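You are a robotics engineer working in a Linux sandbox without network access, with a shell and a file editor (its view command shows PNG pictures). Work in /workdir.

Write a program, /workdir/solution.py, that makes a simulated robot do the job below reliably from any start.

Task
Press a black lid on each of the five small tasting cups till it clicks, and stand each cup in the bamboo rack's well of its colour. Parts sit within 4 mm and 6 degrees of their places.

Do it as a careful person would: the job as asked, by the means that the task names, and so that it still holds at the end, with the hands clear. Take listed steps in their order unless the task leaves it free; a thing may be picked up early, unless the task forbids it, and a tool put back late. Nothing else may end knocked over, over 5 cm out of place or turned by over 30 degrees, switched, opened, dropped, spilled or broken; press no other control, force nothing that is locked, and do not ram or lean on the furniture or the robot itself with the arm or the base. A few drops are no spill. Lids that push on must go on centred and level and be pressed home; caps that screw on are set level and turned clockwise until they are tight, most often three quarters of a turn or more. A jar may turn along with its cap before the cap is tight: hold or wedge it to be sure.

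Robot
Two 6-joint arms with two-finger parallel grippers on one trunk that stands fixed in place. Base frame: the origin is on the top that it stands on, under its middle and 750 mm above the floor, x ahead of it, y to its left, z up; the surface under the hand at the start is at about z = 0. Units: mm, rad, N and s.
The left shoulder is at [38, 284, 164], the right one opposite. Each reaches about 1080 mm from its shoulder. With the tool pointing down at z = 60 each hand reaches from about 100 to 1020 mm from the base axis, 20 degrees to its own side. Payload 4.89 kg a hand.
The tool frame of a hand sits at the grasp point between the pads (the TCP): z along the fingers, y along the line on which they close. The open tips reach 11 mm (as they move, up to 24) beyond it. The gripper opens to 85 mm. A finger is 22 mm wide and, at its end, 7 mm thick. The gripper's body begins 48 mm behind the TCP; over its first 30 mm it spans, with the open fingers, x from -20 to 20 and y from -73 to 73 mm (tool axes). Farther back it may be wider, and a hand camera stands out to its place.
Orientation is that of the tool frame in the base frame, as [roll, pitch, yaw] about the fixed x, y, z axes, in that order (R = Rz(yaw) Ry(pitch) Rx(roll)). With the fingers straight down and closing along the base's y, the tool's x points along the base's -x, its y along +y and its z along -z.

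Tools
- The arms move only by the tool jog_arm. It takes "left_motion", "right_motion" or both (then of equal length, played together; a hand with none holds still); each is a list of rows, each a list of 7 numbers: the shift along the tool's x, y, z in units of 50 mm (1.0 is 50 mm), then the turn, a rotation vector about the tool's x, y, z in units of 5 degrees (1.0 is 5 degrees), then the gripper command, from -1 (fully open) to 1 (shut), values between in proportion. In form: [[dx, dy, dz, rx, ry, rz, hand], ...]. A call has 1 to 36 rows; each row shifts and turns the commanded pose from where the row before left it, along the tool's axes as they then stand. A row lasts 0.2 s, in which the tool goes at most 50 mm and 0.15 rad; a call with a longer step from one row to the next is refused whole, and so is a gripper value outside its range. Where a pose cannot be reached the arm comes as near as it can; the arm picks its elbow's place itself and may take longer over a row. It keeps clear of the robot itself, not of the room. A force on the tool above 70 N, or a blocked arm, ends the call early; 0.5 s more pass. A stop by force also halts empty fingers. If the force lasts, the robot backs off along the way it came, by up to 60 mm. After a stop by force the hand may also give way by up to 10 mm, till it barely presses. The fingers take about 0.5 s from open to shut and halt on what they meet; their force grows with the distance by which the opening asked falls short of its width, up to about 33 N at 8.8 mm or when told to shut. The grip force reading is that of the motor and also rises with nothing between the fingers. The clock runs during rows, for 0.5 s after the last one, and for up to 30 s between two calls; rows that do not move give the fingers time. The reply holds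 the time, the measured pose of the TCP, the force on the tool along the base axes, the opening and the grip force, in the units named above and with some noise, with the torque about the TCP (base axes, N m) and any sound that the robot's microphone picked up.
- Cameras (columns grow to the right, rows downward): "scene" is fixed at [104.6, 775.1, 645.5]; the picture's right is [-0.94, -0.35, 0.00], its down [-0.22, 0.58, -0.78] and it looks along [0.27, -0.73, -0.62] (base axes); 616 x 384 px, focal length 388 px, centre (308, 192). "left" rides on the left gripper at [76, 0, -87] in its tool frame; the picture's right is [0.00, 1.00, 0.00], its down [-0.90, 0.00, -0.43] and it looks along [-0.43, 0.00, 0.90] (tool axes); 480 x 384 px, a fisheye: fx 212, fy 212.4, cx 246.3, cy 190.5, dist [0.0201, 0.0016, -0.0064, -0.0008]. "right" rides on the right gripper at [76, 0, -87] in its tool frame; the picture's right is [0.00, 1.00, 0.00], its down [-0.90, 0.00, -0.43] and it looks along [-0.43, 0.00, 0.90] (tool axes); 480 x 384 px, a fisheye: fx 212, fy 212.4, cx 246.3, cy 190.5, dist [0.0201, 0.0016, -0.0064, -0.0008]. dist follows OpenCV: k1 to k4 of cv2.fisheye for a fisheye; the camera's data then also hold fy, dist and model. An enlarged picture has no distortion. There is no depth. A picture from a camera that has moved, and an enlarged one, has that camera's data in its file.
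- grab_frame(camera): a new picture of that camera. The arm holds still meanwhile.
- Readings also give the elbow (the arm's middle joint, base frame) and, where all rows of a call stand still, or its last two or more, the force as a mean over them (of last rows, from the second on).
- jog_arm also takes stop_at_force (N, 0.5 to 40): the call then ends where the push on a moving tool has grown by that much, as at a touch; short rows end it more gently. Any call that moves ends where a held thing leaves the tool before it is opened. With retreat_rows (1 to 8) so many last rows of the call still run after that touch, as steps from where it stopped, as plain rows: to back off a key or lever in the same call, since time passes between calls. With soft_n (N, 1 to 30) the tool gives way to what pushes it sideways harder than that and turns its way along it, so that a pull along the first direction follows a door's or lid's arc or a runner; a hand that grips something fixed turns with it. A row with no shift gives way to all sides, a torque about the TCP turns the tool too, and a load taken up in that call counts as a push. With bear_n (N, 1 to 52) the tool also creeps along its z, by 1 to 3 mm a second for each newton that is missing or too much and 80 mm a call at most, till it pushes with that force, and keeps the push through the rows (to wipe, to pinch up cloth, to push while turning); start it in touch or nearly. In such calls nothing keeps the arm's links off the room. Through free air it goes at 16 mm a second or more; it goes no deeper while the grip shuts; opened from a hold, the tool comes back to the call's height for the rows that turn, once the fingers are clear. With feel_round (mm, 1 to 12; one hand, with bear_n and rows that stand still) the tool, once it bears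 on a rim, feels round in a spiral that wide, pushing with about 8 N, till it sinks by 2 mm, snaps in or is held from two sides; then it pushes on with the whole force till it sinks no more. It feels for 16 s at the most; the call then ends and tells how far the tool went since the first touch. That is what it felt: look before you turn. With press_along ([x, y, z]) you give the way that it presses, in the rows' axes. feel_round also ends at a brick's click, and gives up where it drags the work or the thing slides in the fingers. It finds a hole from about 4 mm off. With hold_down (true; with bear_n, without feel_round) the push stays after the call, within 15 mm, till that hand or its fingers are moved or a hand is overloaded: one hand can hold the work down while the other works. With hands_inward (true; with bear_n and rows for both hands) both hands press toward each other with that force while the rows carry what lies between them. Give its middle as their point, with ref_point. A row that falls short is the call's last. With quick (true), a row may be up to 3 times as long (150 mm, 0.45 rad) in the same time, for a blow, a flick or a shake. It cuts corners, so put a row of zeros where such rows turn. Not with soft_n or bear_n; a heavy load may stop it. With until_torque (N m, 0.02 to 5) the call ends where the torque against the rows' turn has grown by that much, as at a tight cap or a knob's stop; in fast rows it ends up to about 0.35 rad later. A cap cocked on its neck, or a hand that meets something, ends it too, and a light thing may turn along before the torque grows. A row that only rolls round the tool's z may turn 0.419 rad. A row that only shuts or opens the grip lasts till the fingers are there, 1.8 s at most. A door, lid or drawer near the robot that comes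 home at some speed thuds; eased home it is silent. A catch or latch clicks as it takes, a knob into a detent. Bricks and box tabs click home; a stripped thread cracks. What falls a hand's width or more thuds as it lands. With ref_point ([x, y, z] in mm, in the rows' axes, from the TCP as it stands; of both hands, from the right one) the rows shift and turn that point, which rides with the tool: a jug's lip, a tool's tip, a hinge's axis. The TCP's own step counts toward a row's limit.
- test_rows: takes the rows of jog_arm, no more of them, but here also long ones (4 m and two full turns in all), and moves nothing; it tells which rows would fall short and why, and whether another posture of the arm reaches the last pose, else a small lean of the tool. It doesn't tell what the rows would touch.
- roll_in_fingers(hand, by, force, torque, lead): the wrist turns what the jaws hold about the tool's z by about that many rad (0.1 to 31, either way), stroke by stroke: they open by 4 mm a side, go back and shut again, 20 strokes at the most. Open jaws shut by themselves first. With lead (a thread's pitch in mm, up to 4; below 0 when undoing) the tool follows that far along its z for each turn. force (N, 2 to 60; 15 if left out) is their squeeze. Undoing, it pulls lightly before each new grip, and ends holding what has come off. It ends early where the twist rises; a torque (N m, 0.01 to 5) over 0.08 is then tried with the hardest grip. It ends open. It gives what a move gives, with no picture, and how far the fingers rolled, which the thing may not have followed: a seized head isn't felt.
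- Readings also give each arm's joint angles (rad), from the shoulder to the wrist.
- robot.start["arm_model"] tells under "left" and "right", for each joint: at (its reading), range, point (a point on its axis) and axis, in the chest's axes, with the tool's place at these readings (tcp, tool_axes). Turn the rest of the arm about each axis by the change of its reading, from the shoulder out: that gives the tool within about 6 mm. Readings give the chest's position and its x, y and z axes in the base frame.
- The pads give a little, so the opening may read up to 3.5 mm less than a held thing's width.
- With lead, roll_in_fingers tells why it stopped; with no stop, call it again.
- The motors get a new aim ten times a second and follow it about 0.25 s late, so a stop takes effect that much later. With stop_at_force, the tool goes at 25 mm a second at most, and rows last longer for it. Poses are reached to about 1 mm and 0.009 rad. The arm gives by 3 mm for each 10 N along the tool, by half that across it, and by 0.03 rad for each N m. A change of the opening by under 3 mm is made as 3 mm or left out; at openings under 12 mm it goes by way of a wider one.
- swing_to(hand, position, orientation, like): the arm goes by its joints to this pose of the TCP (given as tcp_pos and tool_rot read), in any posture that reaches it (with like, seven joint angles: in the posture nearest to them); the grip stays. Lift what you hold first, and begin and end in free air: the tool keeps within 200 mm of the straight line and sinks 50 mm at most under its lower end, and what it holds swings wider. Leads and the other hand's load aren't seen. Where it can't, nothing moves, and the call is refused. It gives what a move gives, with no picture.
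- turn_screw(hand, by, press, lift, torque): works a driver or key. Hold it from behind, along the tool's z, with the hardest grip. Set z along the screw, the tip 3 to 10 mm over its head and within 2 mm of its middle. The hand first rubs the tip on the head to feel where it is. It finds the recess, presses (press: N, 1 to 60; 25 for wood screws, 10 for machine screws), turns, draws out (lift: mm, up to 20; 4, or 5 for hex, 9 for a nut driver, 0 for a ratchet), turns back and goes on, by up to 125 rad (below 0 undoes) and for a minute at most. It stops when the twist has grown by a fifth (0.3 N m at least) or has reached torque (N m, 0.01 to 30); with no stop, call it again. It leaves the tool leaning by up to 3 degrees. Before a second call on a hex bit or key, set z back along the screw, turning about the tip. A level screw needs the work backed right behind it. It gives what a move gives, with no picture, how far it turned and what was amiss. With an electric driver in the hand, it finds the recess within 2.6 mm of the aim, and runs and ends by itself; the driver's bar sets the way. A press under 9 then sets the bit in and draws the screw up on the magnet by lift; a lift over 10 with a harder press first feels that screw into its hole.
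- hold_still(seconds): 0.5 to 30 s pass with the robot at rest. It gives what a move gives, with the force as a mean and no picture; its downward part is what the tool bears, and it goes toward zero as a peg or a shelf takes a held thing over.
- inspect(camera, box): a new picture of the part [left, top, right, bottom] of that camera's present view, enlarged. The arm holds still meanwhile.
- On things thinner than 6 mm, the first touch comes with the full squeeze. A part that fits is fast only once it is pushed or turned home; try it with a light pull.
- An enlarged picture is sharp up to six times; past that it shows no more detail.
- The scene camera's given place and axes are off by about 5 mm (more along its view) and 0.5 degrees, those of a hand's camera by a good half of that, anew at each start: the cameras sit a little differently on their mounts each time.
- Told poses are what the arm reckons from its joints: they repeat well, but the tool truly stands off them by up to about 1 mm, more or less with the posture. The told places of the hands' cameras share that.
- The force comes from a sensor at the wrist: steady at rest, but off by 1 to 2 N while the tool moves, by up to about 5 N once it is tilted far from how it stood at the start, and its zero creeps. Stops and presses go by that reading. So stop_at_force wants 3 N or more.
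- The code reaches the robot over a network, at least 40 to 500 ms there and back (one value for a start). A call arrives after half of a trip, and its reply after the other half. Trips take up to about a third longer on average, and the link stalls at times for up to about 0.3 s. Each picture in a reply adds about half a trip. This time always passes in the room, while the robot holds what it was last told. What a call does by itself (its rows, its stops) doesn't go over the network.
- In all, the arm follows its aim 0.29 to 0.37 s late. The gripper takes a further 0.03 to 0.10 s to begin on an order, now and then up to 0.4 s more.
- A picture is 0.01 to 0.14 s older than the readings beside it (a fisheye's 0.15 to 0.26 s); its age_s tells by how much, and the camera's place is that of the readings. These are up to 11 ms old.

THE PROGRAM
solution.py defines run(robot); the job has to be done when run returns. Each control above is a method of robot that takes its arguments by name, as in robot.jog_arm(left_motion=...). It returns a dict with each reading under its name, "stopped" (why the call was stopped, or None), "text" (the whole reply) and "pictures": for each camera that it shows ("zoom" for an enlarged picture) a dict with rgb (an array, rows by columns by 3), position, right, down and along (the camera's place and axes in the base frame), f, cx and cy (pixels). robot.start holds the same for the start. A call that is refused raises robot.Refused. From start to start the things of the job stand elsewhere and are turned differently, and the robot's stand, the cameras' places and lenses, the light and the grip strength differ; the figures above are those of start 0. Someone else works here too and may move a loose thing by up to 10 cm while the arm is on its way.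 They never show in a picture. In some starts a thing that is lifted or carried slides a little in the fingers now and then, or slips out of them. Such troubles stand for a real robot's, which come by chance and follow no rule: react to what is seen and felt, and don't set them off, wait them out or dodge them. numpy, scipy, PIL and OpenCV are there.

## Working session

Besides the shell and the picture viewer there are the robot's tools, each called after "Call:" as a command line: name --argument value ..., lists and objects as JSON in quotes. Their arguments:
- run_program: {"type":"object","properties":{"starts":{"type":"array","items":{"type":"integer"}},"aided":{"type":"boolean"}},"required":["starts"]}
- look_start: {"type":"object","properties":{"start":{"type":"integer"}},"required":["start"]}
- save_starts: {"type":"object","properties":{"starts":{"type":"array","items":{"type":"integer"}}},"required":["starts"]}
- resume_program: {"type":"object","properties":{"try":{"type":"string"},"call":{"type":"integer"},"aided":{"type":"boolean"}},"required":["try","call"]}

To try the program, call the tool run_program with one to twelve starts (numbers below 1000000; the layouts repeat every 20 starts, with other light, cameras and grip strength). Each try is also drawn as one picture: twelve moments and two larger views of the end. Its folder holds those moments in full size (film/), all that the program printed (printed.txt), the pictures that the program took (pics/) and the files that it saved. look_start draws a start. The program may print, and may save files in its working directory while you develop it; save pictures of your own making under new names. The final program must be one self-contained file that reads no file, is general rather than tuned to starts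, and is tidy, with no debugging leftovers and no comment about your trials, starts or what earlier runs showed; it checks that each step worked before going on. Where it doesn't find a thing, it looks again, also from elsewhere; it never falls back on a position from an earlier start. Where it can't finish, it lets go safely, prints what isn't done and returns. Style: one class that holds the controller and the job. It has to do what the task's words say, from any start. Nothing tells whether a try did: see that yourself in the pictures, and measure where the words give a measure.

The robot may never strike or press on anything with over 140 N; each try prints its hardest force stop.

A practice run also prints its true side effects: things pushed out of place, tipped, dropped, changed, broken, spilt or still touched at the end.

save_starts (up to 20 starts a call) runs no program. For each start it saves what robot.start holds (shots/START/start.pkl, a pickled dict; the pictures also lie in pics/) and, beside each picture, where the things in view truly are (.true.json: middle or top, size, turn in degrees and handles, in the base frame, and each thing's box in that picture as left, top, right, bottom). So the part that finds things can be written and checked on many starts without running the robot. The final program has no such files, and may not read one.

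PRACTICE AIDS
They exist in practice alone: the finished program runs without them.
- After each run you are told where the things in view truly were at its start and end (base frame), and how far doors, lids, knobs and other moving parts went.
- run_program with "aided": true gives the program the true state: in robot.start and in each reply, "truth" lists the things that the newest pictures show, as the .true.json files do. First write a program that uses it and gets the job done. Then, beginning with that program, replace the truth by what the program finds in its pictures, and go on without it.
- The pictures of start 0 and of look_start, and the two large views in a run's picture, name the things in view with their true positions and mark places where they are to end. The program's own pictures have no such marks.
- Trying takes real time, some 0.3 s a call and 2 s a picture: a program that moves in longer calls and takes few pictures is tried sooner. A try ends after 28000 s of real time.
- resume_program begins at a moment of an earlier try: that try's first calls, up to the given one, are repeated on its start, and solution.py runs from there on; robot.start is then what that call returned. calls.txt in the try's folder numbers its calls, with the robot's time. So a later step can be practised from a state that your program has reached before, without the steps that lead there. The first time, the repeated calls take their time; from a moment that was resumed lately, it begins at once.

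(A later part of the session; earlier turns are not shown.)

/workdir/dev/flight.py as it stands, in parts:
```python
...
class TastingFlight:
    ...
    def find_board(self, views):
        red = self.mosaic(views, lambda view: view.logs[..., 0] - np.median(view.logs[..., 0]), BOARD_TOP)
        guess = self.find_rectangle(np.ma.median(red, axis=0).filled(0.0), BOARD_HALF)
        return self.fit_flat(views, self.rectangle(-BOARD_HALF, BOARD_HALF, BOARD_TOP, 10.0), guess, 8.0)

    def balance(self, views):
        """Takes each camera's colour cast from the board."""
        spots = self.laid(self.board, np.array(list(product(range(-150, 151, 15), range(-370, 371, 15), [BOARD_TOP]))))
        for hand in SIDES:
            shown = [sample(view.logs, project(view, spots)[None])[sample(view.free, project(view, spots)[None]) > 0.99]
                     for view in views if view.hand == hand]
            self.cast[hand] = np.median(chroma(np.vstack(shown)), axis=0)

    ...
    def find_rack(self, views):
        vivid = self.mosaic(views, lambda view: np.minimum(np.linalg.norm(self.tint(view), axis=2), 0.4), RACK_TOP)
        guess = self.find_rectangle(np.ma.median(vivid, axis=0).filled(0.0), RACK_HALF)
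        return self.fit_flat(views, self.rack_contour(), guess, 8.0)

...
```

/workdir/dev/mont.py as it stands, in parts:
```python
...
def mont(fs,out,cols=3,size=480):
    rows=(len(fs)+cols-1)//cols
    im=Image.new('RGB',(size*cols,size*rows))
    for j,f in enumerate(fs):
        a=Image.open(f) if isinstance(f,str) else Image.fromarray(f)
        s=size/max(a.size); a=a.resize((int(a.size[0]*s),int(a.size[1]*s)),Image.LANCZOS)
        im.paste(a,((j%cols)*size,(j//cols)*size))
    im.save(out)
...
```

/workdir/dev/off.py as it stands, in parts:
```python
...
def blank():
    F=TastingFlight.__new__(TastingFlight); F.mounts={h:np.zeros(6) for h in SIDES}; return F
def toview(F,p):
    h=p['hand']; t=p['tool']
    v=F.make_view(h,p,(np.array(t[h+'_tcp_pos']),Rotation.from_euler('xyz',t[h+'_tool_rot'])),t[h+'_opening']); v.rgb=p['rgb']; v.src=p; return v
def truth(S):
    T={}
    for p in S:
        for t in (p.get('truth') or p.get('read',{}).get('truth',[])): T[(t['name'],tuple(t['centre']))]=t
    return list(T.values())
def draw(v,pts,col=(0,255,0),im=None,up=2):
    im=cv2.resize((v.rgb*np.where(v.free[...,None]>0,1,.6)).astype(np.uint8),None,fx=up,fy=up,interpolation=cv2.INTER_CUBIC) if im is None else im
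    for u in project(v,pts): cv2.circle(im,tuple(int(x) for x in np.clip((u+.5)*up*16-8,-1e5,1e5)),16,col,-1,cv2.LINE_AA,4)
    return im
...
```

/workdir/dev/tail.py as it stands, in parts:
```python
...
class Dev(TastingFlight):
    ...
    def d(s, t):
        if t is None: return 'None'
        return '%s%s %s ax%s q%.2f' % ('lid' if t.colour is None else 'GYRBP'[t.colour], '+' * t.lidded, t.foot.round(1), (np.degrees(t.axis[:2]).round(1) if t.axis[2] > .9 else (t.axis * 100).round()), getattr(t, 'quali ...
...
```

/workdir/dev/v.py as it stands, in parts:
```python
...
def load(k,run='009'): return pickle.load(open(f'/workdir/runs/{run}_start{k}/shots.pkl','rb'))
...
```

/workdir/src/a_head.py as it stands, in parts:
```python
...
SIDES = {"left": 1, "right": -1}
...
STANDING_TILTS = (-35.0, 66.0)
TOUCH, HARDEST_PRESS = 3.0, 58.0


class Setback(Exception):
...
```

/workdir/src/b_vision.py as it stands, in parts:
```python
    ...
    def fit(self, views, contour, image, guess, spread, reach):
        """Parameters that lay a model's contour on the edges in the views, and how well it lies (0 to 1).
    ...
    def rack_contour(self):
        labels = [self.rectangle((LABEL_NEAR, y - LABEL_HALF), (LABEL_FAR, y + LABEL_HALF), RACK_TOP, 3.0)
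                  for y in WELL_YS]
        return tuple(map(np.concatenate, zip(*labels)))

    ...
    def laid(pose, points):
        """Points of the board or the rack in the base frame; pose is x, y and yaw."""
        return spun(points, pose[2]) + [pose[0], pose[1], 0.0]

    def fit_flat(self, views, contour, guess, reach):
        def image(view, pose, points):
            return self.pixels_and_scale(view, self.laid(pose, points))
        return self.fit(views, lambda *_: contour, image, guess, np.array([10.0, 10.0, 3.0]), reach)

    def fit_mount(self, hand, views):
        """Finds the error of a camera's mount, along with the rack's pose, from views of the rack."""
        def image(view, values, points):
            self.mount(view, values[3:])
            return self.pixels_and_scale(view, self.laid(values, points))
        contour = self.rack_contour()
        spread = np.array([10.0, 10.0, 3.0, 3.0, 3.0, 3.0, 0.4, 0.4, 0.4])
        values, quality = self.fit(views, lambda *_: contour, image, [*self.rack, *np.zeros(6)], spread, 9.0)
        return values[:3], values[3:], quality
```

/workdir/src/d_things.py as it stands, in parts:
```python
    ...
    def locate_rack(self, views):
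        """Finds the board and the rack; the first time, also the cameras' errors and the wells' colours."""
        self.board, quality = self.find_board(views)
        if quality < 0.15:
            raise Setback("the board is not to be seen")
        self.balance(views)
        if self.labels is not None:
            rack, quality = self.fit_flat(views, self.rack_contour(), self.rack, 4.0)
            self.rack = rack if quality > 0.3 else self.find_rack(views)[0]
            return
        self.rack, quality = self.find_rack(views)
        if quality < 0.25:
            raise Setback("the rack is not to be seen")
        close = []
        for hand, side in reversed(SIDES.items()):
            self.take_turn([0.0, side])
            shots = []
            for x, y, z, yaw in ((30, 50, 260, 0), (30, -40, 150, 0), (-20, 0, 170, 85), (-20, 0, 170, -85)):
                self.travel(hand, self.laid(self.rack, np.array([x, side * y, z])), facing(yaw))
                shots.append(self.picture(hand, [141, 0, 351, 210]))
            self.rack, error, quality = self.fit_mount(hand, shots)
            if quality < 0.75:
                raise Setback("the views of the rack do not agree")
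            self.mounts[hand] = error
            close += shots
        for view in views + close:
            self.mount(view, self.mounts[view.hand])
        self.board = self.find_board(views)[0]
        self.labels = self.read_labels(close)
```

```bash
cd /workdir && cat src/e_motion.py src/f_job.py dev/tail.py dev/build.py
```

```text
    # ------------------------------------------------------------------ moving the arms

    def pose(self, hand):
        return (np.array(self.reading[hand + "_tcp_pos"], float),
                Rotation.from_euler("xyz", self.reading[hand + "_tool_rot"]))

    def rows(self, hand, poses, step):
        """Rows that lead the tool from where it is through the poses, in straight lines."""
        position, turn = self.pose(hand)
        grip, rows = 1.0 - 2.0 * self.asked[hand] / 85.0, []
        for target, aim in poses:
            shift, twist = target - position, (turn.inv() * aim).as_rotvec()
            count = int(max(np.linalg.norm(shift) / step, np.linalg.norm(twist) / 0.13)) + 1
            for index in range(count):
                along = (turn * Rotation.from_rotvec(twist * index / count)).inv().apply(shift / count)
                rows.append([*map(float, along / 50.0), *map(float, np.degrees(twist / count) / 5.0), grip])
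            position, turn = target, aim
        return rows

    def move(self, hand, poses, step=40.0, **options):
        """Moves through the poses and lets the arm settle; tells whether it was stopped on the way."""
        rows = self.rows(hand, poses, step)
        rows += [[0.0] * 6 + rows[-1][6:]] * 2
        for first in range(0, len(rows), 36):
            self.reading = self.robot.jog_arm(**{hand + "_motion": rows[first:first + 36]}, **options)
            if self.reading["stopped"]:
                return True
        return False

    def shift(self, hand, by, step=40.0, **options):
        position, turn = self.pose(hand)
        return self.move(hand, [(position + by, turn)], step, **options)

    def grip(self, hand, opening):
        self.asked[hand] = float(np.clip(opening, 0.0, 85.0))
        self.shift(hand, np.zeros(3))

    def safe_height(self, hand, turn):
        """The TCP's height at which the fingers and what they hold pass over everything."""
        tops = [self.surface(thing)[:, 2].max() for thing in self.things()]
        below = 28.0
        if self.held:
            below = max(below, np.linalg.norm(self.surface(self.held)[:, [0, 2]], axis=1).max())
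        return max([WELL_FLOOR + LID_SEAT + LID_HEIGHT, *tops]) + 12.0 + below

    def route(self, hand, target, aim):
        """Poses that lead up, across and down to a pose, turning the way that the wrist allows."""
        position, turn = self.pose(hand)
        safe = self.safe_height(hand, turn)
        start, end = (np.array([*at[:2], max(at[2], safe)]) for at in (position, target))
        halfway = facing(*np.mean([yaw_and_tilt(turn), yaw_and_tilt(aim)], axis=0))
        poses = [(start, turn)] * int(start[2] > position[2] + 1.0)
        poses += [((start + end) / 2, halfway), (end, aim)]
        return poses + [(np.array(target, float), aim)] * int(end[2] > target[2] + 1.0)

    def travel(self, hand, target, aim):
        if self.move(hand, self.route(hand, target, aim)):
            raise Setback("the arm was stopped on its way")
        self.settle(hand, target, aim)

    def settle(self, hand, target, aim, tolerance=2.5):
        """Takes out what is left between the tool's pose and the one asked for."""
        for _ in range(3):
            position, turn = self.pose(hand)
            miss = np.linalg.norm(position - target)
            if miss < tolerance and (turn.inv() * aim).magnitude() < 0.012 * tolerance:
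                return
            if miss > 25.0 or self.move(hand, [(np.array(target, float), aim)]):
                break
        if np.linalg.norm(self.pose(hand)[0] - target) > 3.0:
            raise Setback("the arm did not reach its place")

    def rest(self, hand):
        """Takes a hand up and out to its side of the table."""
        target, (position, turn) = REST * [1, SIDES[hand], 1], self.pose(hand)
        if np.linalg.norm(position - target) > 5.0:
            if position[2] > 250.0:
                self.move(hand, [(np.array([*position[:2], target[2]]), turn)])
            self.travel(hand, target, facing())

    def take_turn(self, place):
        """The hand on whose side a place lies; the other one makes room."""
        hand, other = ("left", "right") if place[1] > 0 else ("right", "left")
        self.rest(other)
        return hand

    # ------------------------------------------------------------------ choosing poses

    def things(self):
        return [*self.cups.values(), *self.lids]

    @staticmethod
    def length(thing):
        return LID_HEIGHT if thing.colour is None else LID_SEAT + LID_HEIGHT if thing.lidded else CUP_HEIGHT

    @staticmethod
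    def middle(thing):
        return thing.foot + thing.axis * (LID_HEIGHT if thing.colour is None else CUP_HEIGHT) / 2

    def distance(self, thing, points):
        """How far points are from a thing, roughly."""
        along = (points - thing.foot) @ thing.axis
        across = np.linalg.norm(points - thing.foot - along[..., None] * thing.axis, axis=-1)
        radius = LID_WIDTH / 2 if thing.colour is None or thing.lidded else CUP_WIDTH / 2
        return np.maximum(across - radius, np.maximum(-along, along - self.length(thing)))

    def clearance(self, points, spared):
        """The least distance of points from the other things, the rack, the leaflet and the robot's post."""
        on_board = spun(points - [*self.board[:2], 0.0], -self.board[2])
        leaflet = np.max([(BOARD_HALF[0] + 10.0 - on_board[:, 0]) * 0.88 + points[:, 2] * 0.47,
                          np.abs(on_board[:, 1]) - 285.0, points[:, 2] - 275.0], axis=0)
        post = np.linalg.norm(points[:, :2], axis=1) - np.where(points[:, 2] < 125.0, 78.0, 45.0)
        rack = np.maximum(-self.inside(self.rack, RACK_HALF, points), 5.0 * (points[:, 2] - RACK_TOP))
        board = np.maximum(-self.inside(self.board, BOARD_HALF, points), 15.0 * (points[:, 2] - BOARD_TOP))
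        others = [self.distance(thing, points) for thing in self.things() if thing is not spared]
        return np.min([leaflet, post, rack, board, 15.0 * points[:, 2], *others])

    def choose(self, hand, options, opening, spared):
        """Of options with a cost, a position and a turn, the best one that is clear and in reach."""
        points, ranked = gripper_points(opening), []
        for option in options:
            yaw = yaw_and_tilt(option.turn)[0]
            reach = np.linalg.norm((option.position - option.turn.apply([0, 0, WRIST]))[:2] - self.bases[hand])
            if YAW_RANGE[hand][0] <= yaw <= YAW_RANGE[hand][1] and 225.0 < reach < 830.0:
                room = self.clearance(option.position + option.turn.apply(points), spared)
                if room > 1.0:
                    cost = option.cost - min(room, 12.0) + 0.01 * abs(yaw) + 0.1 * max(260.0 - reach, reach - 740.0, 0.0)
                    ranked.append((cost + self.chance.uniform(0.0, 0.1 + 0.5 * self.surveys), option))
        for _, option in sorted(ranked, key=lambda entry: entry[0])[:25]:
            rows = self.rows(hand, self.route(hand, option.position, option.turn), 80.0)
            if len(rows) <= 36 and "every row is in reach" in self.robot.test_rows(**{hand + "_motion": rows})["text"]:
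                return option
        return None

    def grasp(self, thing, yaw, tilt):
        """The tool's pose for holding a thing, and the thing's width there."""
        turn = facing(yaw, tilt)
        if thing.colour is None:
            height, depth, width = 3.5, 3.5, LID_WIDTH
        elif thing.axis[2] < 0.7:
            height, depth, width = 32.0, 11.0, 45.0
        else:
            height, depth, width = 62.0, 14.0, LID_WIDTH if thing.lidded else CUP_WIDTH
        aside = np.clip(tilt / 4.0, -5.0, 5.0) * (thing.colour is None and abs(thing.axis[2]) > 0.98)
        position = thing.foot + height * thing.axis + turn.apply([aside, 0.0, depth - fingertip(width)])
        tips = position + turn.apply(list(product((-11, 11), (-width / 2 - 7, width / 2 + 7), [fingertip(width)])))
        floor = self.ground(self.middle(thing))[0] if self.surface(thing)[:, 2].min() > 30.0 else BOARD_TOP * (
            self.inside(self.board, BOARD_HALF, self.middle(thing))[0] > 0)
        return Record(position=position + UP * max(floor + 1.5 - tips[:, 2].min(), 0.0), turn=turn, width=width)

    def grasps(self, thing):
        """Ways to take a thing, with the fingers closing level and square to its axis."""
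        heading = np.degrees(np.arctan2(thing.axis[1], thing.axis[0]))
        yaws = np.arange(-150, 151, 15) if abs(thing.axis[2]) > 0.99 else (heading + np.array([0, 180])) % 360 - 180
        options = []
        for yaw, tilt in product(yaws, range(-30, 31, 6)):
            option = self.grasp(thing, yaw, tilt)
            slant = self.slant(option.turn.inv().apply(thing.axis))
            if abs(thing.axis[2]) > 0.7:
                option.cost = 0.4 * min(abs(slant), 180.0 - abs(slant))
            else:
                option.cost = 0.05 * abs(tilt) + 30.0 * (not STANDING_TILTS[0] < slant < STANDING_TILTS[1])
            options.append(option)
        return options

    @staticmethod
    def slant(axis):
        """The tool's tilt at which an axis, given in tool axes, points up."""
        return np.degrees(np.arctan2(axis[0], -axis[2]))

    def posed(self, foot, turn):
        """The tool's pose that brings the held thing's foot to a place."""
        return Record(position=foot - turn.apply(self.held.foot), turn=turn, foot=foot, cost=0.0)

    def ways_to_stand(self, foot):
        return [self.posed(foot, facing(yaw, self.slant(self.held.axis))) for yaw in range(-150, 151, 15)]

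    def good_for_pressing(self, places):
        """Whether a cup at each place stands wholly on the board, where both hands can work on it."""
        places = np.atleast_2d(places)
        reach = np.array([np.linalg.norm(places[:, :2] - base, axis=1) for base in self.bases.values()])
        return ((self.inside(self.board, BOARD_HALF, places) > 16.0) & (self.inside(self.rack, RACK_HALF, places) < -18.0)
                & (reach.min(axis=0) > 265.0) & (reach.max(axis=0) < 720.0))

    def free_spots(self, near):
        """Roomy places on the board, best first and some way apart."""
        spots = self.laid(self.board, np.array(list(product(range(-130, 131, 10), range(-350, 351, 10), [BOARD_TOP]))))
        spots = spots[self.good_for_pressing(spots) & self.good_for_pressing(spots + [0, 12, 0])
                      & self.good_for_pressing(spots - [0, 12, 0])]
        room = np.min([np.linalg.norm((spots - self.middle(thing))[:, :2], axis=1) for thing in self.things()]
                      + [45.0 - self.inside(self.rack, RACK_HALF, spots), np.full(len(spots), 105.0)], axis=0)
        chosen = []
        for index in np.argsort(0.03 * np.linalg.norm((spots - near)[:, :2], axis=1) - room):
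            if room[index] > 70.0 and all(np.linalg.norm(spots[index] - other) > 35.0 for other in chosen):
                chosen.append(spots[index])
        return chosen[:10]
    # ------------------------------------------------------------------ handling things

    @staticmethod
    def changed(thing, **changes):
        return Record(**{**vars(thing), **changes})

    def look(self, hand, thing, cover=None):
        """The thing as a close picture shows it now; cover is a held thing that may hide part of it."""
        for reach in (6.0, 14.0):
            view = self.zoom(hand, self.middle(thing), 50.0 + reach)
            if cover:
                self.hide(view, self.surface(cover))
            seen = self.fit_thing([view], thing, reach, (8.0, 8.0, 0.4), 0.4 if abs(thing.axis[2]) > 0.99 else 3.0)
            if seen.quality > GOOD_FIT:
                return seen
        raise Setback("a thing is not where it was")

    def look_in_hand(self, hand):
        """Measures how the held thing sits in the fingers now, and returns it in the base frame."""
        position, turn = self.pose(hand)
        if abs(self.reading[hand + "_opening"] - self.held.width) > 6.0:
            raise Setback("a thing has left the fingers")
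        thing = self.changed(self.held, foot=position + turn.apply(self.held.foot), axis=turn.apply(self.held.axis))
        view = self.zoom(hand, self.middle(thing), 50.0)
        fits = [self.fit_thing([view], thing, 2.5, (2.0, 2.0, 0.7), 1.0), self.fit_thing([view], thing, 9.0, (6.0,) * 3, 8.0)]
        fits[1] = self.fit_thing([view], fits[1], 2.0, (6.0,) * 3, 8.0)
        seen = fits[int(fits[1].quality > fits[0].quality + 0.1)]
        if seen.quality < GOOD_FIT:
            raise Setback("the held thing is not to be made out")
        self.held = self.changed(seen, foot=turn.inv().apply(seen.foot - position), axis=turn.inv().apply(seen.axis))
        return seen

    def forget(self, thing):
        self.lids = [lid for lid in self.lids if lid is not thing]
        self.cups = {colour: cup for colour, cup in self.cups.items() if cup is not thing}

    def pick(self, thing):
        """Takes a thing up and returns the hand that holds it."""
        hand = self.take_turn(self.middle(thing))
        options = self.grasps(thing)
        for margin in (14.0, 8.0):
            plan = self.choose(hand, options, options[0].width + margin, thing)
            if plan:
                break
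        else:
            raise Setback("there is no room to take a thing")
        self.asked[hand] = plan.width + margin
        self.travel(hand, [*plan.position[:2], self.safe_height(hand, plan.turn) + 8.0], plan.turn)
        seen = self.look(hand, thing)
        plan = self.grasp(seen, *yaw_and_tilt(plan.turn))
        above = plan.position + UP * (self.surface(seen)[:, 2].max() + 34.0 - plan.position[2])
        self.move(hand, [(np.array([*above[:2], self.pose(hand)[0][2]]), plan.turn), (above, plan.turn)])
        self.settle(hand, above, plan.turn, 0.7)
        self.move(hand, [(plan.position, plan.turn)], 5.0, stop_at_force=TOUCH + 1.0)
        if self.pose(hand)[0][2] > plan.position[2] + 3.0:
            raise Setback("the fingers met something on their way down")
        self.grip(hand, plan.width - 4.5)
        width = self.reading[hand + "_opening"]
        if not plan.width - 3.5 < width < plan.width + 5.0:
            raise Setback("the fingers did not close on the thing")
        position, turn = self.pose(hand)
        foot, axis = turn.inv().apply([seen.foot - position, seen.axis])
        self.forget(thing)
        self.held = self.changed(seen, foot=foot * [1, 0, 1], axis=unit(axis * [1, 0, 1]), width=width, hand=hand)
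        if self.shift(hand, 24.0 * UP, 8.0):
            raise Setback("a thing slipped as it was lifted")
        return hand

    def lower(self, hand, foot, entry, tolerance):
        """Stands the held thing with its foot at a place; entry is the height from which it may touch."""
        yaw = yaw_and_tilt(self.pose(hand)[1])[0]
        for attempt in range(3):
            plan = self.posed(np.array([*foot[:2], entry + 5.0]), facing(yaw, self.slant(self.held.axis)))
            level = max(self.pose(hand)[0][2], plan.position[2])
            if self.move(hand, [(np.array([*plan.position[:2], level]), plan.turn), (plan.position, plan.turn)], 25.0):
                raise Setback("the arm was stopped over the place")
            self.look_in_hand(hand)
            plan = self.posed(np.array([*foot[:2], entry + 5.0]), facing(yaw, self.slant(self.held.axis)))
            self.settle(hand, plan.position, plan.turn, 0.6)
            touched = self.shift(hand, (foot[2] - entry - 10.0) * UP, 3.0, stop_at_force=TOUCH)
            seen = self.look_in_hand(hand)
            miss = seen.foot - foot
            if touched and abs(miss[2]) < tolerance and np.linalg.norm(miss[:2]) < tolerance:
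                return seen
            self.shift(hand, (entry + 5.0 - seen.foot[2]) * UP, 8.0)
        raise Setback("a thing does not come to rest where it should")

    def let_go(self, hand):
        """Opens the fingers and takes them straight up."""
        self.grip(hand, self.reading[hand + "_opening"] + 12.0)
        self.held = None
        position, turn = self.pose(hand)
        self.move(hand, [(np.array([*position[:2], max(position[2], self.safe_height(hand, turn) + 8.0)]), turn)], 20.0)

    def hover(self, hand, plan):
        """Carries the held thing to beside a place, so that the camera sees both."""
        aside = plan.turn.apply([-55.0, 0.0, 0.0]) * [1, 1, 0]
        self.travel(hand, [*(plan.position + aside)[:2], self.safe_height(hand, plan.turn)], plan.turn)
        return self.look_in_hand(hand)

    def keep(self, thing):
        if thing.colour is None:
            self.lids.append(thing)
        else:
            self.cups[thing.colour] = thing

    def put_down(self, hand):
        """Stands the held thing on a free spot of the board, or else lays it there."""
        spots = self.free_spots(self.pose(hand)[0])
        options = []
        for rank, spot in enumerate(spots):
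            for option in self.ways_to_stand(spot):
                option.cost = 1.0 * rank
                options.append(option)
        plan = self.choose(hand, options, self.held.width + 12.0, None)
        if not plan:
            raise Setback("there is no room to put a thing down")
        self.travel(hand, [*plan.position[:2], self.safe_height(hand, plan.turn)], plan.turn)
        thing = self.changed(self.lower(hand, plan.foot, BOARD_TOP + 3.0, 4.0), axis=UP)
        thing.foot[2] = BOARD_TOP
        self.let_go(hand)
        self.keep(self.look(hand, thing))

    def put_lid_on(self, lid, cup):
        hand = self.pick(lid)
        plan = self.choose(hand, self.ways_to_stand(cup.foot + (LID_SEAT + 2.0) * UP), LID_WIDTH + 12.0, cup)
        if not plan:
            raise Setback("there is no room to put a lid on")
        cup = self.look(hand, cup, self.hover(hand, plan))
        self.keep(cup)
        self.lower(hand, cup.foot + (LID_SEAT + 2.0) * UP, cup.foot[2] + CUP_HEIGHT, 2.2)
        self.let_go(hand)
        self.keep(self.changed(cup, lidded=True))
        self.press(self.cups[cup.colour], hand)

    def press(self, cup, hand):
        """Presses on the middle of a cup's lid with the shut fingers, harder and harder till it clicks."""
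        top = cup.foot + (LID_SEAT + LID_HEIGHT + fingertip(0.0)) * UP
        now = yaw_and_tilt(self.pose(hand)[1])[0]
        plan = self.choose(hand, [Record(position=top, turn=facing(yaw), cost=0.03 * abs(yaw - now))
                                  for yaw in range(-150, 151, 15)], 0.0, cup)
        if not plan:
            raise Setback("there is no room to press a lid")
        self.asked[hand] = 0.0
        self.travel(hand, top + 45.0 * UP, plan.turn)
        seen = self.look(hand, self.changed(cup, foot=cup.foot + 1.5 * UP))
        top[:2] = (seen.foot + LID_SEAT * seen.axis)[:2]
        self.move(hand, [(top + 10.0 * UP, plan.turn)])
        self.settle(hand, top + 10.0 * UP, plan.turn, 0.7)
        idle = self.reading[hand + "_contact_force"][2]
        if not self.shift(hand, -16.0 * UP, 3.0, stop_at_force=TOUCH):
            raise Setback("there is no lid under the fingers")
        clicked = self.reading.get("heard") == "snap"
        while not clicked and abs(self.reading[hand + "_contact_force"][2] - idle) < HARDEST_PRESS:
            if self.shift(hand, -2.5 * UP) or self.pose(hand)[0][2] < top[2] - 8.0:
                break
            clicked = self.reading.get("heard") == "snap"
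        self.shift(hand, 60.0 * UP, 15.0)
        if not clicked:
            raise Setback("a lid did not click")
        self.clicked.add(cup.colour)
        self.keep(self.look(hand, self.changed(cup, foot=np.array([*top[:2], cup.foot[2]]))))

    def put_in_well(self, cup):
        hand = self.pick(cup)
        plan = self.choose(hand, self.ways_to_stand(self.well(cup.colour)), LID_WIDTH + 12.0, None)
        if not plan:
            raise Setback("there is no room at a well")
        held = self.hover(hand, plan)
        view = self.zoom(hand, self.laid(self.rack, np.array([-15.0, WELL_YS[cup.colour], RACK_TOP])), 90.0)
        for thing in [held, *self.things()]:
            self.hide(view, self.surface(thing))
        rack, quality = self.fit_flat([view], self.rack_contour(), self.rack, 5.0)
        if quality < GOOD_FIT:
            raise Setback("the rack is not where it was")
        self.rack = rack
        self.lower(hand, self.well(cup.colour), RACK_TOP, 3.0)
        self.racked.add(cup.colour)
        self.let_go(hand)
        self.keep(self.look(hand, self.changed(cup, foot=self.well(cup.colour), axis=UP)))

    # ------------------------------------------------------------------ the job

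    def is_home(self, cup):
        return np.linalg.norm(cup.foot - self.well(cup.colour)) < 4.0 and cup.axis[2] > np.cos(np.radians(5.0))

    def step(self):
        """Does the next thing that the job needs; False if nothing is left that can be done."""
        self.clicked -= {colour for colour, cup in self.cups.items() if not cup.lidded}
        unready = [cup for colour, cup in self.cups.items() if colour not in self.clicked]
        for cup in unready:
            if cup.axis[2] < 0.99 or not self.good_for_pressing(cup.foot)[0]:
                self.put_down(self.pick(cup))
                return True
        for cup in unready:
            if cup.lidded:
                self.press(cup, self.take_turn(cup.foot))
                return True
        if unready and self.lids:
            lid, cup = min(product(self.lids, unready), key=lambda pair: np.linalg.norm(pair[0].foot - pair[1].foot))
            self.put_lid_on(lid, cup)
            return True
        if len(self.clicked) < len(WELL_YS) and self.surveys < 4:
            return False
        for colour, cup in self.cups.items():
            if colour in self.clicked and not self.is_home(cup):
                if cup.axis[2] < 0.9:
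                    self.put_down(self.pick(cup))
                else:
                    self.put_in_well(cup)
                return True
        return False

    def undone(self):
        """What is still missing, in words."""
        faults = []
        for colour in range(len(WELL_YS)):
            cup = self.cups.get(colour)
            name = f"the cup for well {colour + 1} from the left"
            if cup is None:
                faults.append(f"{name} was not found")
            elif not (cup.lidded and colour in self.clicked):
                faults.append(f"{name} has no lid pressed on")
            elif not self.is_home(cup):
                faults.append(f"{name} is not in its well")
        return faults

    def recover(self):
        """Puts down whatever is still held, and takes the hands up."""
        if self.held:
            hand = self.held.hand
            try:
                self.look_in_hand(hand)
                self.put_down(hand)
            except Setback:
                pass
            if self.held:
                if self.reading[hand + "_opening"] > self.asked[hand] + 1.5:
                    self.shift(hand, (20.0 - self.pose(hand)[0][2]) * UP, 5.0, stop_at_force=TOUCH)
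                self.let_go(hand)
        for hand in SIDES:
            if self.pose(hand)[0][2] < 200.0:
                if self.asked[hand] > 0.0:
                    self.grip(hand, max(self.asked[hand], self.reading[hand + "_opening"] + 8.0))
                self.shift(hand, (200.0 - self.pose(hand)[0][2]) * UP, 20.0)

    def run(self):
        for _ in range(12):
            try:
                for hand in SIDES:
                    self.asked[hand] = 85.0
                    self.rest(hand)
                self.survey()
                if not self.undone():
                    break
                for _ in range(30):
                    if not self.step():
                        break
            except Setback as setback:
                print("Looking again:", setback)
                self.recover()
        for hand in SIDES:
            self.rest(hand)
        print("Not done: " + "; ".join(self.undone()) if self.undone() else "All five cups are lidded and in their wells.")


def run(robot):
    TastingFlight(robot).run()
# ---- development wrapper
import pickle, time, sys, traceback
np.set_printoptions(suppress=True, linewidth=200, precision=1)
class Dev(TastingFlight):
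    LOG = None
    def log(s, *a):
        print('%6.1f' % s.reading['time'], *a, file=s.LOG); s.LOG.flush()
    def d(s, t):
        if t is None: return 'None'
        return '%s%s %s ax%s q%.2f' % ('lid' if t.colour is None else 'GYRBP'[t.colour], '+' * t.lidded, t.foot.round(1), (np.degrees(t.axis[:2]).round(1) if t.axis[2] > .9 else (t.axis * 100).round()), getattr(t, 'quality', 0))
    def tr(s, t):
        if t is None: return ''
        best = None
        for u in s.truth:
            if ('sip lid' if t.colour is None else 'tasting cup') in u['name']:
                e = s.middle(t) - u['centre']
                if best is None or np.linalg.norm(e) < np.linalg.norm(best[0]): best = (e, u['tilt'])
        return '' if best is None else 'err%s t%s' % (best[0].round(1), best[1])
    def picture(s, hand, box):
        reply = s.robot.inspect(camera=hand, box=[int(edge) for edge in box])
        p = reply['pictures']['zoom']; s.truth = reply.get('truth', [])
        v = s.make_view(hand, p, s.pose(hand), s.reading[hand + '_opening']); v.n = s.n; s.n += 1
        pickle.dump(dict(p, rgb=cv2.imencode('.jpg', p['rgb'][..., ::-1], [1, 97])[1], hand=hand, n=v.n, truth=s.truth, mount=s.mounts[hand], time=s.reading['time'], tool={k: x for k, x in s.reading.items() if k.startswith(hand)}), s.PICS); s.PICS.flush()
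        return v
    def fit_thing(s, views, thing, *a):
        r = super().fit_thing(views, thing, *a); s.fits.append(r)
        pickle.dump(dict(fit=[v.n for v in views], guess=vars(thing), args=a, out=vars(r), by=sys._getframe(1).f_code.co_name), s.PICS)
        return r
    def move(s, hand, poses, step=40.0, **o):
        r = super().move(hand, poses, step, **o); q = s.reading
        if r or q.get('heard') or o or sys._getframe(2).f_code.co_name in ('grip', 'press'):
            s.log('     mv', hand[0], sys._getframe(2).f_code.co_name, q[hand + '_tcp_pos'], 'F', q[hand + '_contact_force'], 'op', q[hand + '_opening'], 'ask', round(s.asked[hand], 1), q[hand + '_finger_force'], (q['stopped'] or '')[:60], q.get('heard') or '')
        if q.get('heard') not in (None, '', 'snap') or (r and not o): s.EV.append('%.0fs:%s/%s' % (q['time'], q.get('heard'), (q['stopped'] or '')[:30]))
        return r
    def choose(s, hand, options, opening, spared):
        r = super().choose(hand, options, opening, spared)
        s.log('   choose', hand, r and (r.position.round(1), np.round(yaw_and_tilt(r.turn)), 'room %.1f' % s.clearance(r.position + r.turn.apply(gripper_points(opening)), spared)))
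        return r
    def fit_mount(s, *a):
        r = super().fit_mount(*a); s.log('mount', r); return r
def wrap(name, show):
    def f(s, *a, **k):
        s.fits = []
        if not show: s.log(name, *[s.d(x) if isinstance(x, Record) else x for x in a])
        try: r = getattr(TastingFlight, name)(s, *a, **k)
        except Setback as e:
            if not hasattr(e, 'seen'): e.seen = 1; s.log('!!', name, e, 'pic', s.n - 1, [s.d(x) for x in s.fits[-3:]]); s.EV.append('%.0fs:%s' % (s.reading['time'], name))
            raise
        if show: s.log('  ', name, 'p%d' % (s.n - 1), s.d(r), s.tr(r), np.round([x.quality * 100 for x in s.fits[-8:]]).astype(int), s.d(s.held) if name == 'look_in_hand' else '')
        return r
    setattr(Dev, name, f)
for n in ('look', 'look_in_hand', 'examine'): wrap(n, True)
for n in ('survey', 'pick', 'put_down', 'put_lid_on', 'press', 'put_in_well', 'recover', 'lower'): wrap(n, False)
def make(robot):
    s = Dev(robot); s.LOG = open('log.txt', 'w'); s.PICS = open('views.pkl', 'wb'); s.n = 0; s.EV = []; s.fits = []; s.truth = []
    return s
def run(robot):
    s = make(robot); s.run(); print(s.EV)
import glob,sys
def source():
    parts=sorted(glob.glob('/workdir/src/[a-z]_*.py'))
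    txt=[open(p).read().rstrip('\n')+'\n' for p in parts]
    out=txt[0]
    if 'class TastingFlight' not in out: out+='\n\nclass TastingFlight:\n'
    for t in txt[1:]: out+='\n'+t
    return out
if __name__=='__main__':
    s=source()
    open('/workdir/dev/flight.py','w').write(s)
    for tail in sys.argv[1:]: s+='\n\n'+open(tail).read()
    open('/workdir/solution.py','w').write(s)
```

```bash
cd /workdir && cat dev/off.py dev/v.py dev/mont.py; ls runs/011_start1 runs/011_start1/pics | head -30; du -sh runs; df -h . | tail -1
```

```text
import sys; sys.path.insert(0,'/workdir/dev')
import build; open('/workdir/dev/flight.py','w').write(build.source())
import flight; from flight import *
from v import load, mont
def blank():
    F=TastingFlight.__new__(TastingFlight); F.mounts={h:np.zeros(6) for h in SIDES}; return F
def toview(F,p):
    h=p['hand']; t=p['tool']
    v=F.make_view(h,p,(np.array(t[h+'_tcp_pos']),Rotation.from_euler('xyz',t[h+'_tool_rot'])),t[h+'_opening']); v.rgb=p['rgb']; v.src=p; return v
def truth(S):
    T={}
    for p in S:
        for t in (p.get('truth') or p.get('read',{}).get('truth',[])): T[(t['name'],tuple(t['centre']))]=t
    return list(T.values())
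def draw(v,pts,col=(0,255,0),im=None,up=2):
    im=cv2.resize((v.rgb*np.where(v.free[...,None]>0,1,.6)).astype(np.uint8),None,fx=up,fy=up,interpolation=cv2.INTER_CUBIC) if im is None else im
    for u in project(v,pts): cv2.circle(im,tuple(int(x) for x in np.clip((u+.5)*up*16-8,-1e5,1e5)),16,col,-1,cv2.LINE_AA,4)
    return im
np.set_printoptions(suppress=True,linewidth=170)
def setup(k,run='010',verbose=False):
    S=load(k,run); F=blank(); F.cast={}; T=truth(S)
    V=[toview(F,p) for p in S if p['name']=='survey']
    F.board,qb=F.find_board(V); F.balance(V); F.rack,qr=F.find_rack(V)
    r=[t for t in T if 'rack' in t['name']][0]['centre']
    if verbose: print(k,'board',(F.board-[r[0]-70,r[1],0]).round(1),round(qb,2),'rack',(F.rack-[r[0],r[1],0]).round(1),round(qr,2))
    CV=[]
    for h in SIDES:
        C=[toview(F,p) for p in S if p['name']=='calib' and p['hand']==h]; CV+=C
        F.rack,F.mounts[h],q=F.fit_mount(h,C)
    for v in V+CV: F.mount(v,F.mounts[v.hand])
    F.labels=F.read_labels(CV)
    return F,V,CV,T
import pickle,sys,glob,numpy as np
sys.path.insert(0,'/workdir/dev')
from mont import mont
def load(k,run='009'): return pickle.load(open(f'/workdir/runs/{run}_start{k}/shots.pkl','rb'))
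if __name__=='__main__':
    S=load(0)
    mont([p['rgb'] for p in S if p['name']=='survey']+[p['rgb'] for p in load(2) if p['name']=='survey'][:2],'/workdir/pics/a.png',3,640)
    print({k:v for k,v in S[0].items() if k not in('rgb','read')})
import sys,glob
from PIL import Image
def mont(fs,out,cols=3,size=480):
    rows=(len(fs)+cols-1)//cols
    im=Image.new('RGB',(size*cols,size*rows))
    for j,f in enumerate(fs):
        a=Image.open(f) if isinstance(f,str) else Image.fromarray(f)
        s=size/max(a.size); a=a.resize((int(a.size[0]*s),int(a.size[1]*s)),Image.LANCZOS)
        im.paste(a,((j%cols)*size,(j//cols)*size))
    im.save(out)
if __name__=='__main__':
    run=sys.argv[1]; pat=sys.argv[2]; cols=int(sys.argv[3]); size=int(sys.argv[4])
    fs=[f for f in sorted(glob.glob(f'/workdir/runs/{run}*/pics/*{pat}*.png')) if not f.split('/')[-1].startswith('000')]
    if len(sys.argv)>5: fs=eval('fs['+sys.argv[5]+']')
    print([f.split('/')[-1] for f in fs]); mont(fs,'/workdir/pics/a.png',cols,size)
runs/011_start1:
calls.txt
film
film.png
log.txt
pics
printed.txt
solution.py
views.pkl

runs/011_start1/pics:
000_left.json
000_left.png
000_right.json
000_right.png
000_scene.json
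000_scene.png
008_zoom.json
008_zoom.png
009_zoom.json
009_zoom.png
011_zoom.json
011_zoom.png
012_zoom.json
012_zoom.png
015_zoom.json
015_zoom.png
016_zoom.json
016_zoom.png
022_zoom.json
596M	runs
/dev/vda        252G  2.1G   80G   3% /
```

```bash
cd /workdir && cat > dev/rv.py <<'EOF'
import sys,pickle,glob; sys.path.insert(0,'/workdir/dev')
from off import *
def stream(run):
    f=open(glob.glob(f'/workdir/runs/{run}*/views.pkl')[0] if '_' not in run else f'/workdir/runs/{run}/views.pkl','rb'); P={}; Fs=[]
    while True:
        try: d=pickle.load(f)
        except Exception: break
        if 'fit' in d: Fs.append(d)
        elif 'rgb' in d: P[d['n']]=d
    return P,Fs
def view(F,p,mount=True):
    p=dict(p); 
    if p['rgb'].ndim<3: p['rgb']=np.ascontiguousarray(cv2.imdecode(p['rgb'],1)[...,::-1])
    if mount: F.mounts[p['hand']]=p['mount']
    return toview(F,p)
EOF
cat > dev/t7.py <<'EOF'
from rv import *
P,_=stream('011'); F=blank(); F.cast={}
V=[view(F,P[i]) for i in range(12)]
F.board,qb=F.find_board(V); F.balance(V); F.rack,qr=F.find_rack(V)
print(F.board,qb,F.rack,qr,[ (t['name'],t['centre'],t.get('turn')) for t in P[12]['truth'] if 'rack' in t['name']])
C=[view(F,P[i]) for i in range(12,16)]
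ims=[draw(v,F.laid(F.rack,F.rack_contour()[0]),up=1) for v in C]
mont(ims,'/workdir/pics/a.png',2,480)
EOF
cd dev && python3 t7.py
```

```text
[388.57519331 -25.85210153  -0.06932037] 0.45766702 [459.33525883 -25.20291036   1.46969975] 0.4641017 [('bamboo tasting rack', [458.0, -26.0, 25.0], None)]
```

View /workdir/pics/a.png

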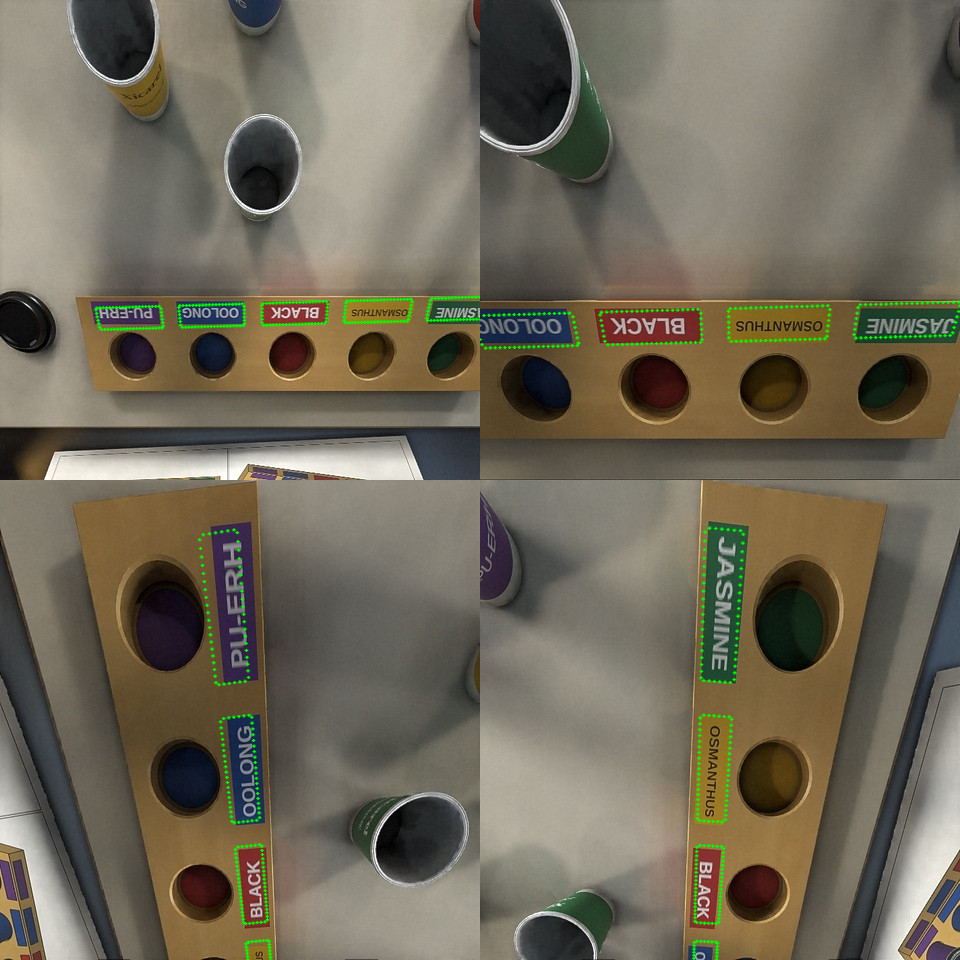

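```bash
cd /workdir && python3 - <<'EOF'
import re
p='src/b_vision.py'; s=open(p).read()
s=s.replace('''    def fit_mount(self, hand, views):
        """Finds the error of a camera's mount, along with the rack's pose, from views of the rack."""
''','''    def fit_rack(self, views, guess, reach):
        """The rack's pose from its labels; several yaws are tried, as the lettering has edges too."""
        contour = self.rack_contour()
        fits = [self.fit_flat(views, contour, guess + np.array([0.0, 0.0, turn]), reach) for turn in (0.0, -1.2, 1.2, -2.4, 2.4)]
        return max(fits, key=lambda fit: fit[1])

    def fit_mount(self, views):
        """Finds the error of a camera's mount, along with the rack's pose, from views of the rack."""
''')
s=s.replace('''        values, quality = self.fit(views, lambda *_: contour, image, [*self.rack, *np.zeros(6)], spread, 9.0)
        return values[:3], values[3:], quality''','''        fits = [self.fit(views, lambda *_: contour, image, [*guess, *np.zeros(6)], spread, 9.0)
                for guess in [self.fit_rack([view], self.rack, 9.0)[0] for view in views[:2]]]
        values, quality = max(fits, key=lambda fit: fit[1])
        return values[:3], values[3:], quality''')
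open(p,'w').write(s)
p='src/d_things.py'; s=open(p).read()
s=s.replace("self.fit_mount(hand, shots)","self.fit_mount(shots)")
open(p,'w').write(s)
p='dev/off.py'; s=open(p).read()
s=s.replace("F.fit_mount(h,C)","F.fit_mount(C)")
open(p,'w').write(s)
EOF
cat > dev/t7.py <<'EOF'
from rv import *
import time
P,_=stream('011')
for k in range(0,80,16):
    F=blank(); F.cast={}
    V=[view(F,P[i]) for i in range(k,k+12)]
    F.board,qb=F.find_board(V); F.balance(V); F.rack,qr=F.find_rack(V)
    C=[view(F,P[i]) for i in range(k+12,k+16)]
    t=time.time(); print(F.rack.round(1),[np.round(x,2) for x in F.fit_mount(C)],time.time()-t)
for k in (0,2,4,11,14,17,19,28):
    S=load(k,'010'); F=blank(); F.cast={}; T=truth(S)
    V=[toview(F,p) for p in S if p['name']=='survey']
    F.board,qb=F.find_board(V); F.balance(V); F.rack,qr=F.find_rack(V); r0=F.rack
    r=[t for t in T if 'rack' in t['name']][0]['centre']
    for h in SIDES:
        F.rack=r0
        C=[toview(F,p) for p in S if p['name']=='calib' and p['hand']==h]
        a,b,q=F.fit_mount(C); print(k,h,(a-[r[0],r[1],0]).round(1),b.round(1),round(q,2))
EOF
cd dev && python3 t7.py
```

```text
[459.3 -25.2   1.5] [array([457.12, -26.01,   0.11]), array([ 0.58, -0.02,  6.42, -0.1 ,  0.13, -0.11]), np.float32(0.84)] 0.3681294918060303
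[459.  -25.4   1.3] [array([457.28, -26.05,   0.28]), array([ 0.92, -0.18,  6.32, -0.07,  0.04, -0.28]), np.float32(0.83)] 0.37322998046875
[458.5 -25.4   1. ] [array([457.22, -26.02,   0.24]), array([ 0.43, -0.51,  6.49, -0.17,  0.18, -0.26]), np.float32(0.84)] 0.35332417488098145
[458.4 -25.6   1.1] [array([457.29, -26.07,   0.15]), array([-0.09, -0.15,  6.38, -0.11,  0.29, -0.17]), np.float32(0.84)] 0.31305694580078125
[459.5 -25.4   1.4] [array([457.2 , -26.06,   0.13]), array([ 0.37,  0.11,  6.42, -0.08,  0.2 , -0.14]), np.float32(0.83)] 0.3327956199645996
0 left [ 1.  0. -0.] [-2.3 -0.6 -0.   0.1 -0.2 -0.2] 0.94
0 right [-0.4  0.3  0.1] [-0.8 -0.4 -2.4  0.3 -0.1 -0.2] 0.95
2 left [ 0.3 -0.2 -0.1] [ 5.2 -1.6 -2.8 -0.  -0.2  0. ] 1.0
2 right [-0.7  0.1 -0.2] [-1.7 -0.2  1.7 -0.2  0.5  0.1] 0.97
4 left [-0.3  0.7 -0. ] [ 0.8 -2.5  1.6 -0.1 -0.3  0. ] 0.98
4 right [ 0.4 -0.4  0. ] [-0.2  0.5  0.8 -0.2 -0.  -0.1] 0.98
11 left [-0.3  0.2  0.1] [ 1.2  1.6  3.3 -0.1  0.1 -0.1] 0.96
11 right [-1.7 -0.3  0.2] [ 3.3 -4.2  3.4 -0.1 -0.1 -0.6] 0.98
14 left [ 0.2 -0.6 -0.3] [ 0.1  0.4 -1.5  0.2 -0.3  0.2] 0.85
14 right [-0.6  0.7  0.1] [ 2.3 -0.5 -1.8  0.4 -0.2 -0.2] 0.98
17 left [ 0.4  0.9 -0. ] [-2.3  2.2  3.2  0.1 -0.1  0.2] 0.92
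17 right [ 0.1 -0.3  0.2] [ 1.6  3.4  1.3 -0.1  0.1 -0.3] 0.92
19 left [ 1.   0.5 -0.4] [ 0.3 -0.   6.1  0.  -0.2 -0.1] 0.97
19 right [-0.4 -0.9  0.2] [ 1.3 -2.1 -1.2 -0.1 -0.3 -0.2] 0.98
28 left [-1.2  0.  -0.1] [-0.8 -0.8  2.   0.1 -0.1  0.3] 0.96
28 right [1.  0.4 0. ] [-3.1  0.1  3.6  0.3 -0.1  0.4] 0.98
```

```bash
cd /workdir && sed -i 's/spread = np.array(\[10.0, 10.0, 3.0, 3.0, 3.0, 3.0, 0.4, 0.4, 0.4\])/spread = np.array([10.0, 10.0, 3.0, 3.0, 3.0, 5.0, 0.4, 0.4, 0.4])/' src/b_vision.py && sed -i 's/if quality < 0.75:/if quality < 0.65:/' src/d_things.py && sed -i 's/for _ in range(12):/for _ in range(self.ROUNDS):/' src/f_job.py && python3 - <<'EOF'
p='/workdir/src/f_job.py'; s=open(p).read()
s=s.replace("range(self.ROUNDS)","range(ROUNDS)"); open(p,'w').write(s)
p='/workdir/src/a_head.py'; s=open(p).read()
s=s.replace("TOUCH, HARDEST_PRESS = 3.0, 58.0\n","TOUCH, HARDEST_PRESS = 3.0, 58.0\nROUNDS = 12\n"); open(p,'w').write(s)
p='/workdir/dev/tail.py'; s=open(p).read()
s=s.replace("np.set_printoptions(","ROUNDS = 3\nnp.set_printoptions("); open(p,'w').write(s)
EOF
python3 dev/build.py dev/tail.py && python3 -c "import solution"
```

```text
(no output)
```

Call:
run_program --starts '[1]' --aided true

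```text
start 1: the program ran to its end; ended at 636 s after 328 calls; force stops 0; side effects: none; picture: runs/012_start1/film.png
truly, at the start (base frame, mm): green tasting cup middle [337.0, -60.0, 44.0], turned 131.0 degrees; yellow tasting cup middle [272.0, -148.0, 44.0], turned 27.0 degrees; red tasting cup middle [231.0, 103.0, 44.0], turned 30.0 degrees; blue tasting cup middle [226.0, -65.0, 44.0], turned 121.0 degrees; purple tasting cup middle [298.0, 144.0, 44.0], turned 162.0 degrees; small sip lid middle [408.0, 244.0, 20.0], turned -90.0 degrees; small sip lid middle [508.0, 314.0, 20.0], turned -65.0 degrees; small sip lid middle [321.0, -323.0, 20.0], turned -123.0 degrees; small sip lid middle [439.0, -287.0, 20.0], turned 124.0 degrees; small sip lid middle [309.0, 300.0, 20.0], turned -21.0 degrees; tasting flight leaflet middle [671.0, -85.0, 133.0], turned -87.0 degrees; sip flap middle [791.0, 188.0, 162.0], turned to 0.0 degrees (shut 0.0, open 184.0); cup lid middle [789.0, 215.0, 153.0], turned 4.0 degrees; sip flap middle [798.0, 318.0, 162.0], turned to 0.0 degrees (shut 0.0, open 184.0); cup lid middle [794.0, 345.0, 153.0], turned 7.0 degrees; bamboo tasting rack middle [458.0, -26.0, 25.0], turned -90.0 degrees
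truly, at the end (base frame, mm): green tasting cup middle [337.0, -60.0, 44.0], turned 131.0 degrees; yellow tasting cup middle [272.0, -148.0, 44.0], turned 27.0 degrees; red tasting cup middle [254.0, 42.0, 44.0], turned 16.0 degrees; blue tasting cup middle [350.0, -219.0, 44.0], turned 165.0 degrees; purple tasting cup middle [298.0, 144.0, 44.0], turned 162.0 degrees; small sip lid middle [408.0, 244.0, 20.0], turned -90.0 degrees; small sip lid middle [508.0, 314.0, 20.0], turned -65.0 degrees; small sip lid middle [350.0, -219.0, 78.0], turned 161.0 degrees; small sip lid middle [439.0, -287.0, 20.0], turned 124.0 degrees; small sip lid middle [309.0, 300.0, 20.0], turned -21.0 degrees; cup lid middle [794.0, 345.0, 153.0], turned 7.0 degrees; sip flap middle [798.0, 318.0, 162.0], turned to 0.0 degrees (shut 0.0, open 184.0); water jug middle [565.0, -660.0, 95.0], turned -90.0 degrees; cup lid middle [789.0, 215.0, 153.0], turned 4.0 degrees; sip flap middle [843.0, -291.0, 162.0], turned to 0.0 degrees (shut 0.0, open 184.0); sip flap middle [791.0, 188.0, 162.0], turned to 0.0 degrees (shut 0.0, open 184.0)
truly, parts that move: sip flap turns from 0 (shut) to 184 (open) degrees: 0 at the start, 0 to 0 on the way, 0 at the end; sip flap turns from 0 (shut) to 184 (open) degrees: 0 at the start, 0 to 0 on the way, 0 at the end; sip flap turns from 0 (shut) to 184 (open) degrees: 0 at the start, 0 to 0 on the way, 0 at the end; sip flap turns from 0 (shut) to 184 (open) degrees: 0 at the start, 0 to 0 on the way, 0 at the end; sip flap turns from 0 (shut) to 184 (open) degrees: 0 at the start, 0 to 0 on the way, 0 at the end; sip flap turns from 0 (shut) to 184 (open) degrees: 0 at the start, 0 to 0 on the way, 0 at the end
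Looking again: the fingers did not close on the thing
Looking again: the fingers did not close on the thing
Looking again: a thing does not come to rest where it should
Not done: the cup for well 1 from the left has no lid pressed on; the cup for well 2 from the left has no lid pressed on; the cup for well 3 from the left has no lid pressed on; the cup for well 4 from the left has no lid pressed on; the cup for well 5 from the left has no lid pressed on
['207s:pick', '366s:None/stopped in row 3 (left hand): ', '406s:None/stopped in row 3 (right hand):', '406s:pick', '622s:lower', '622s:put_down']
```

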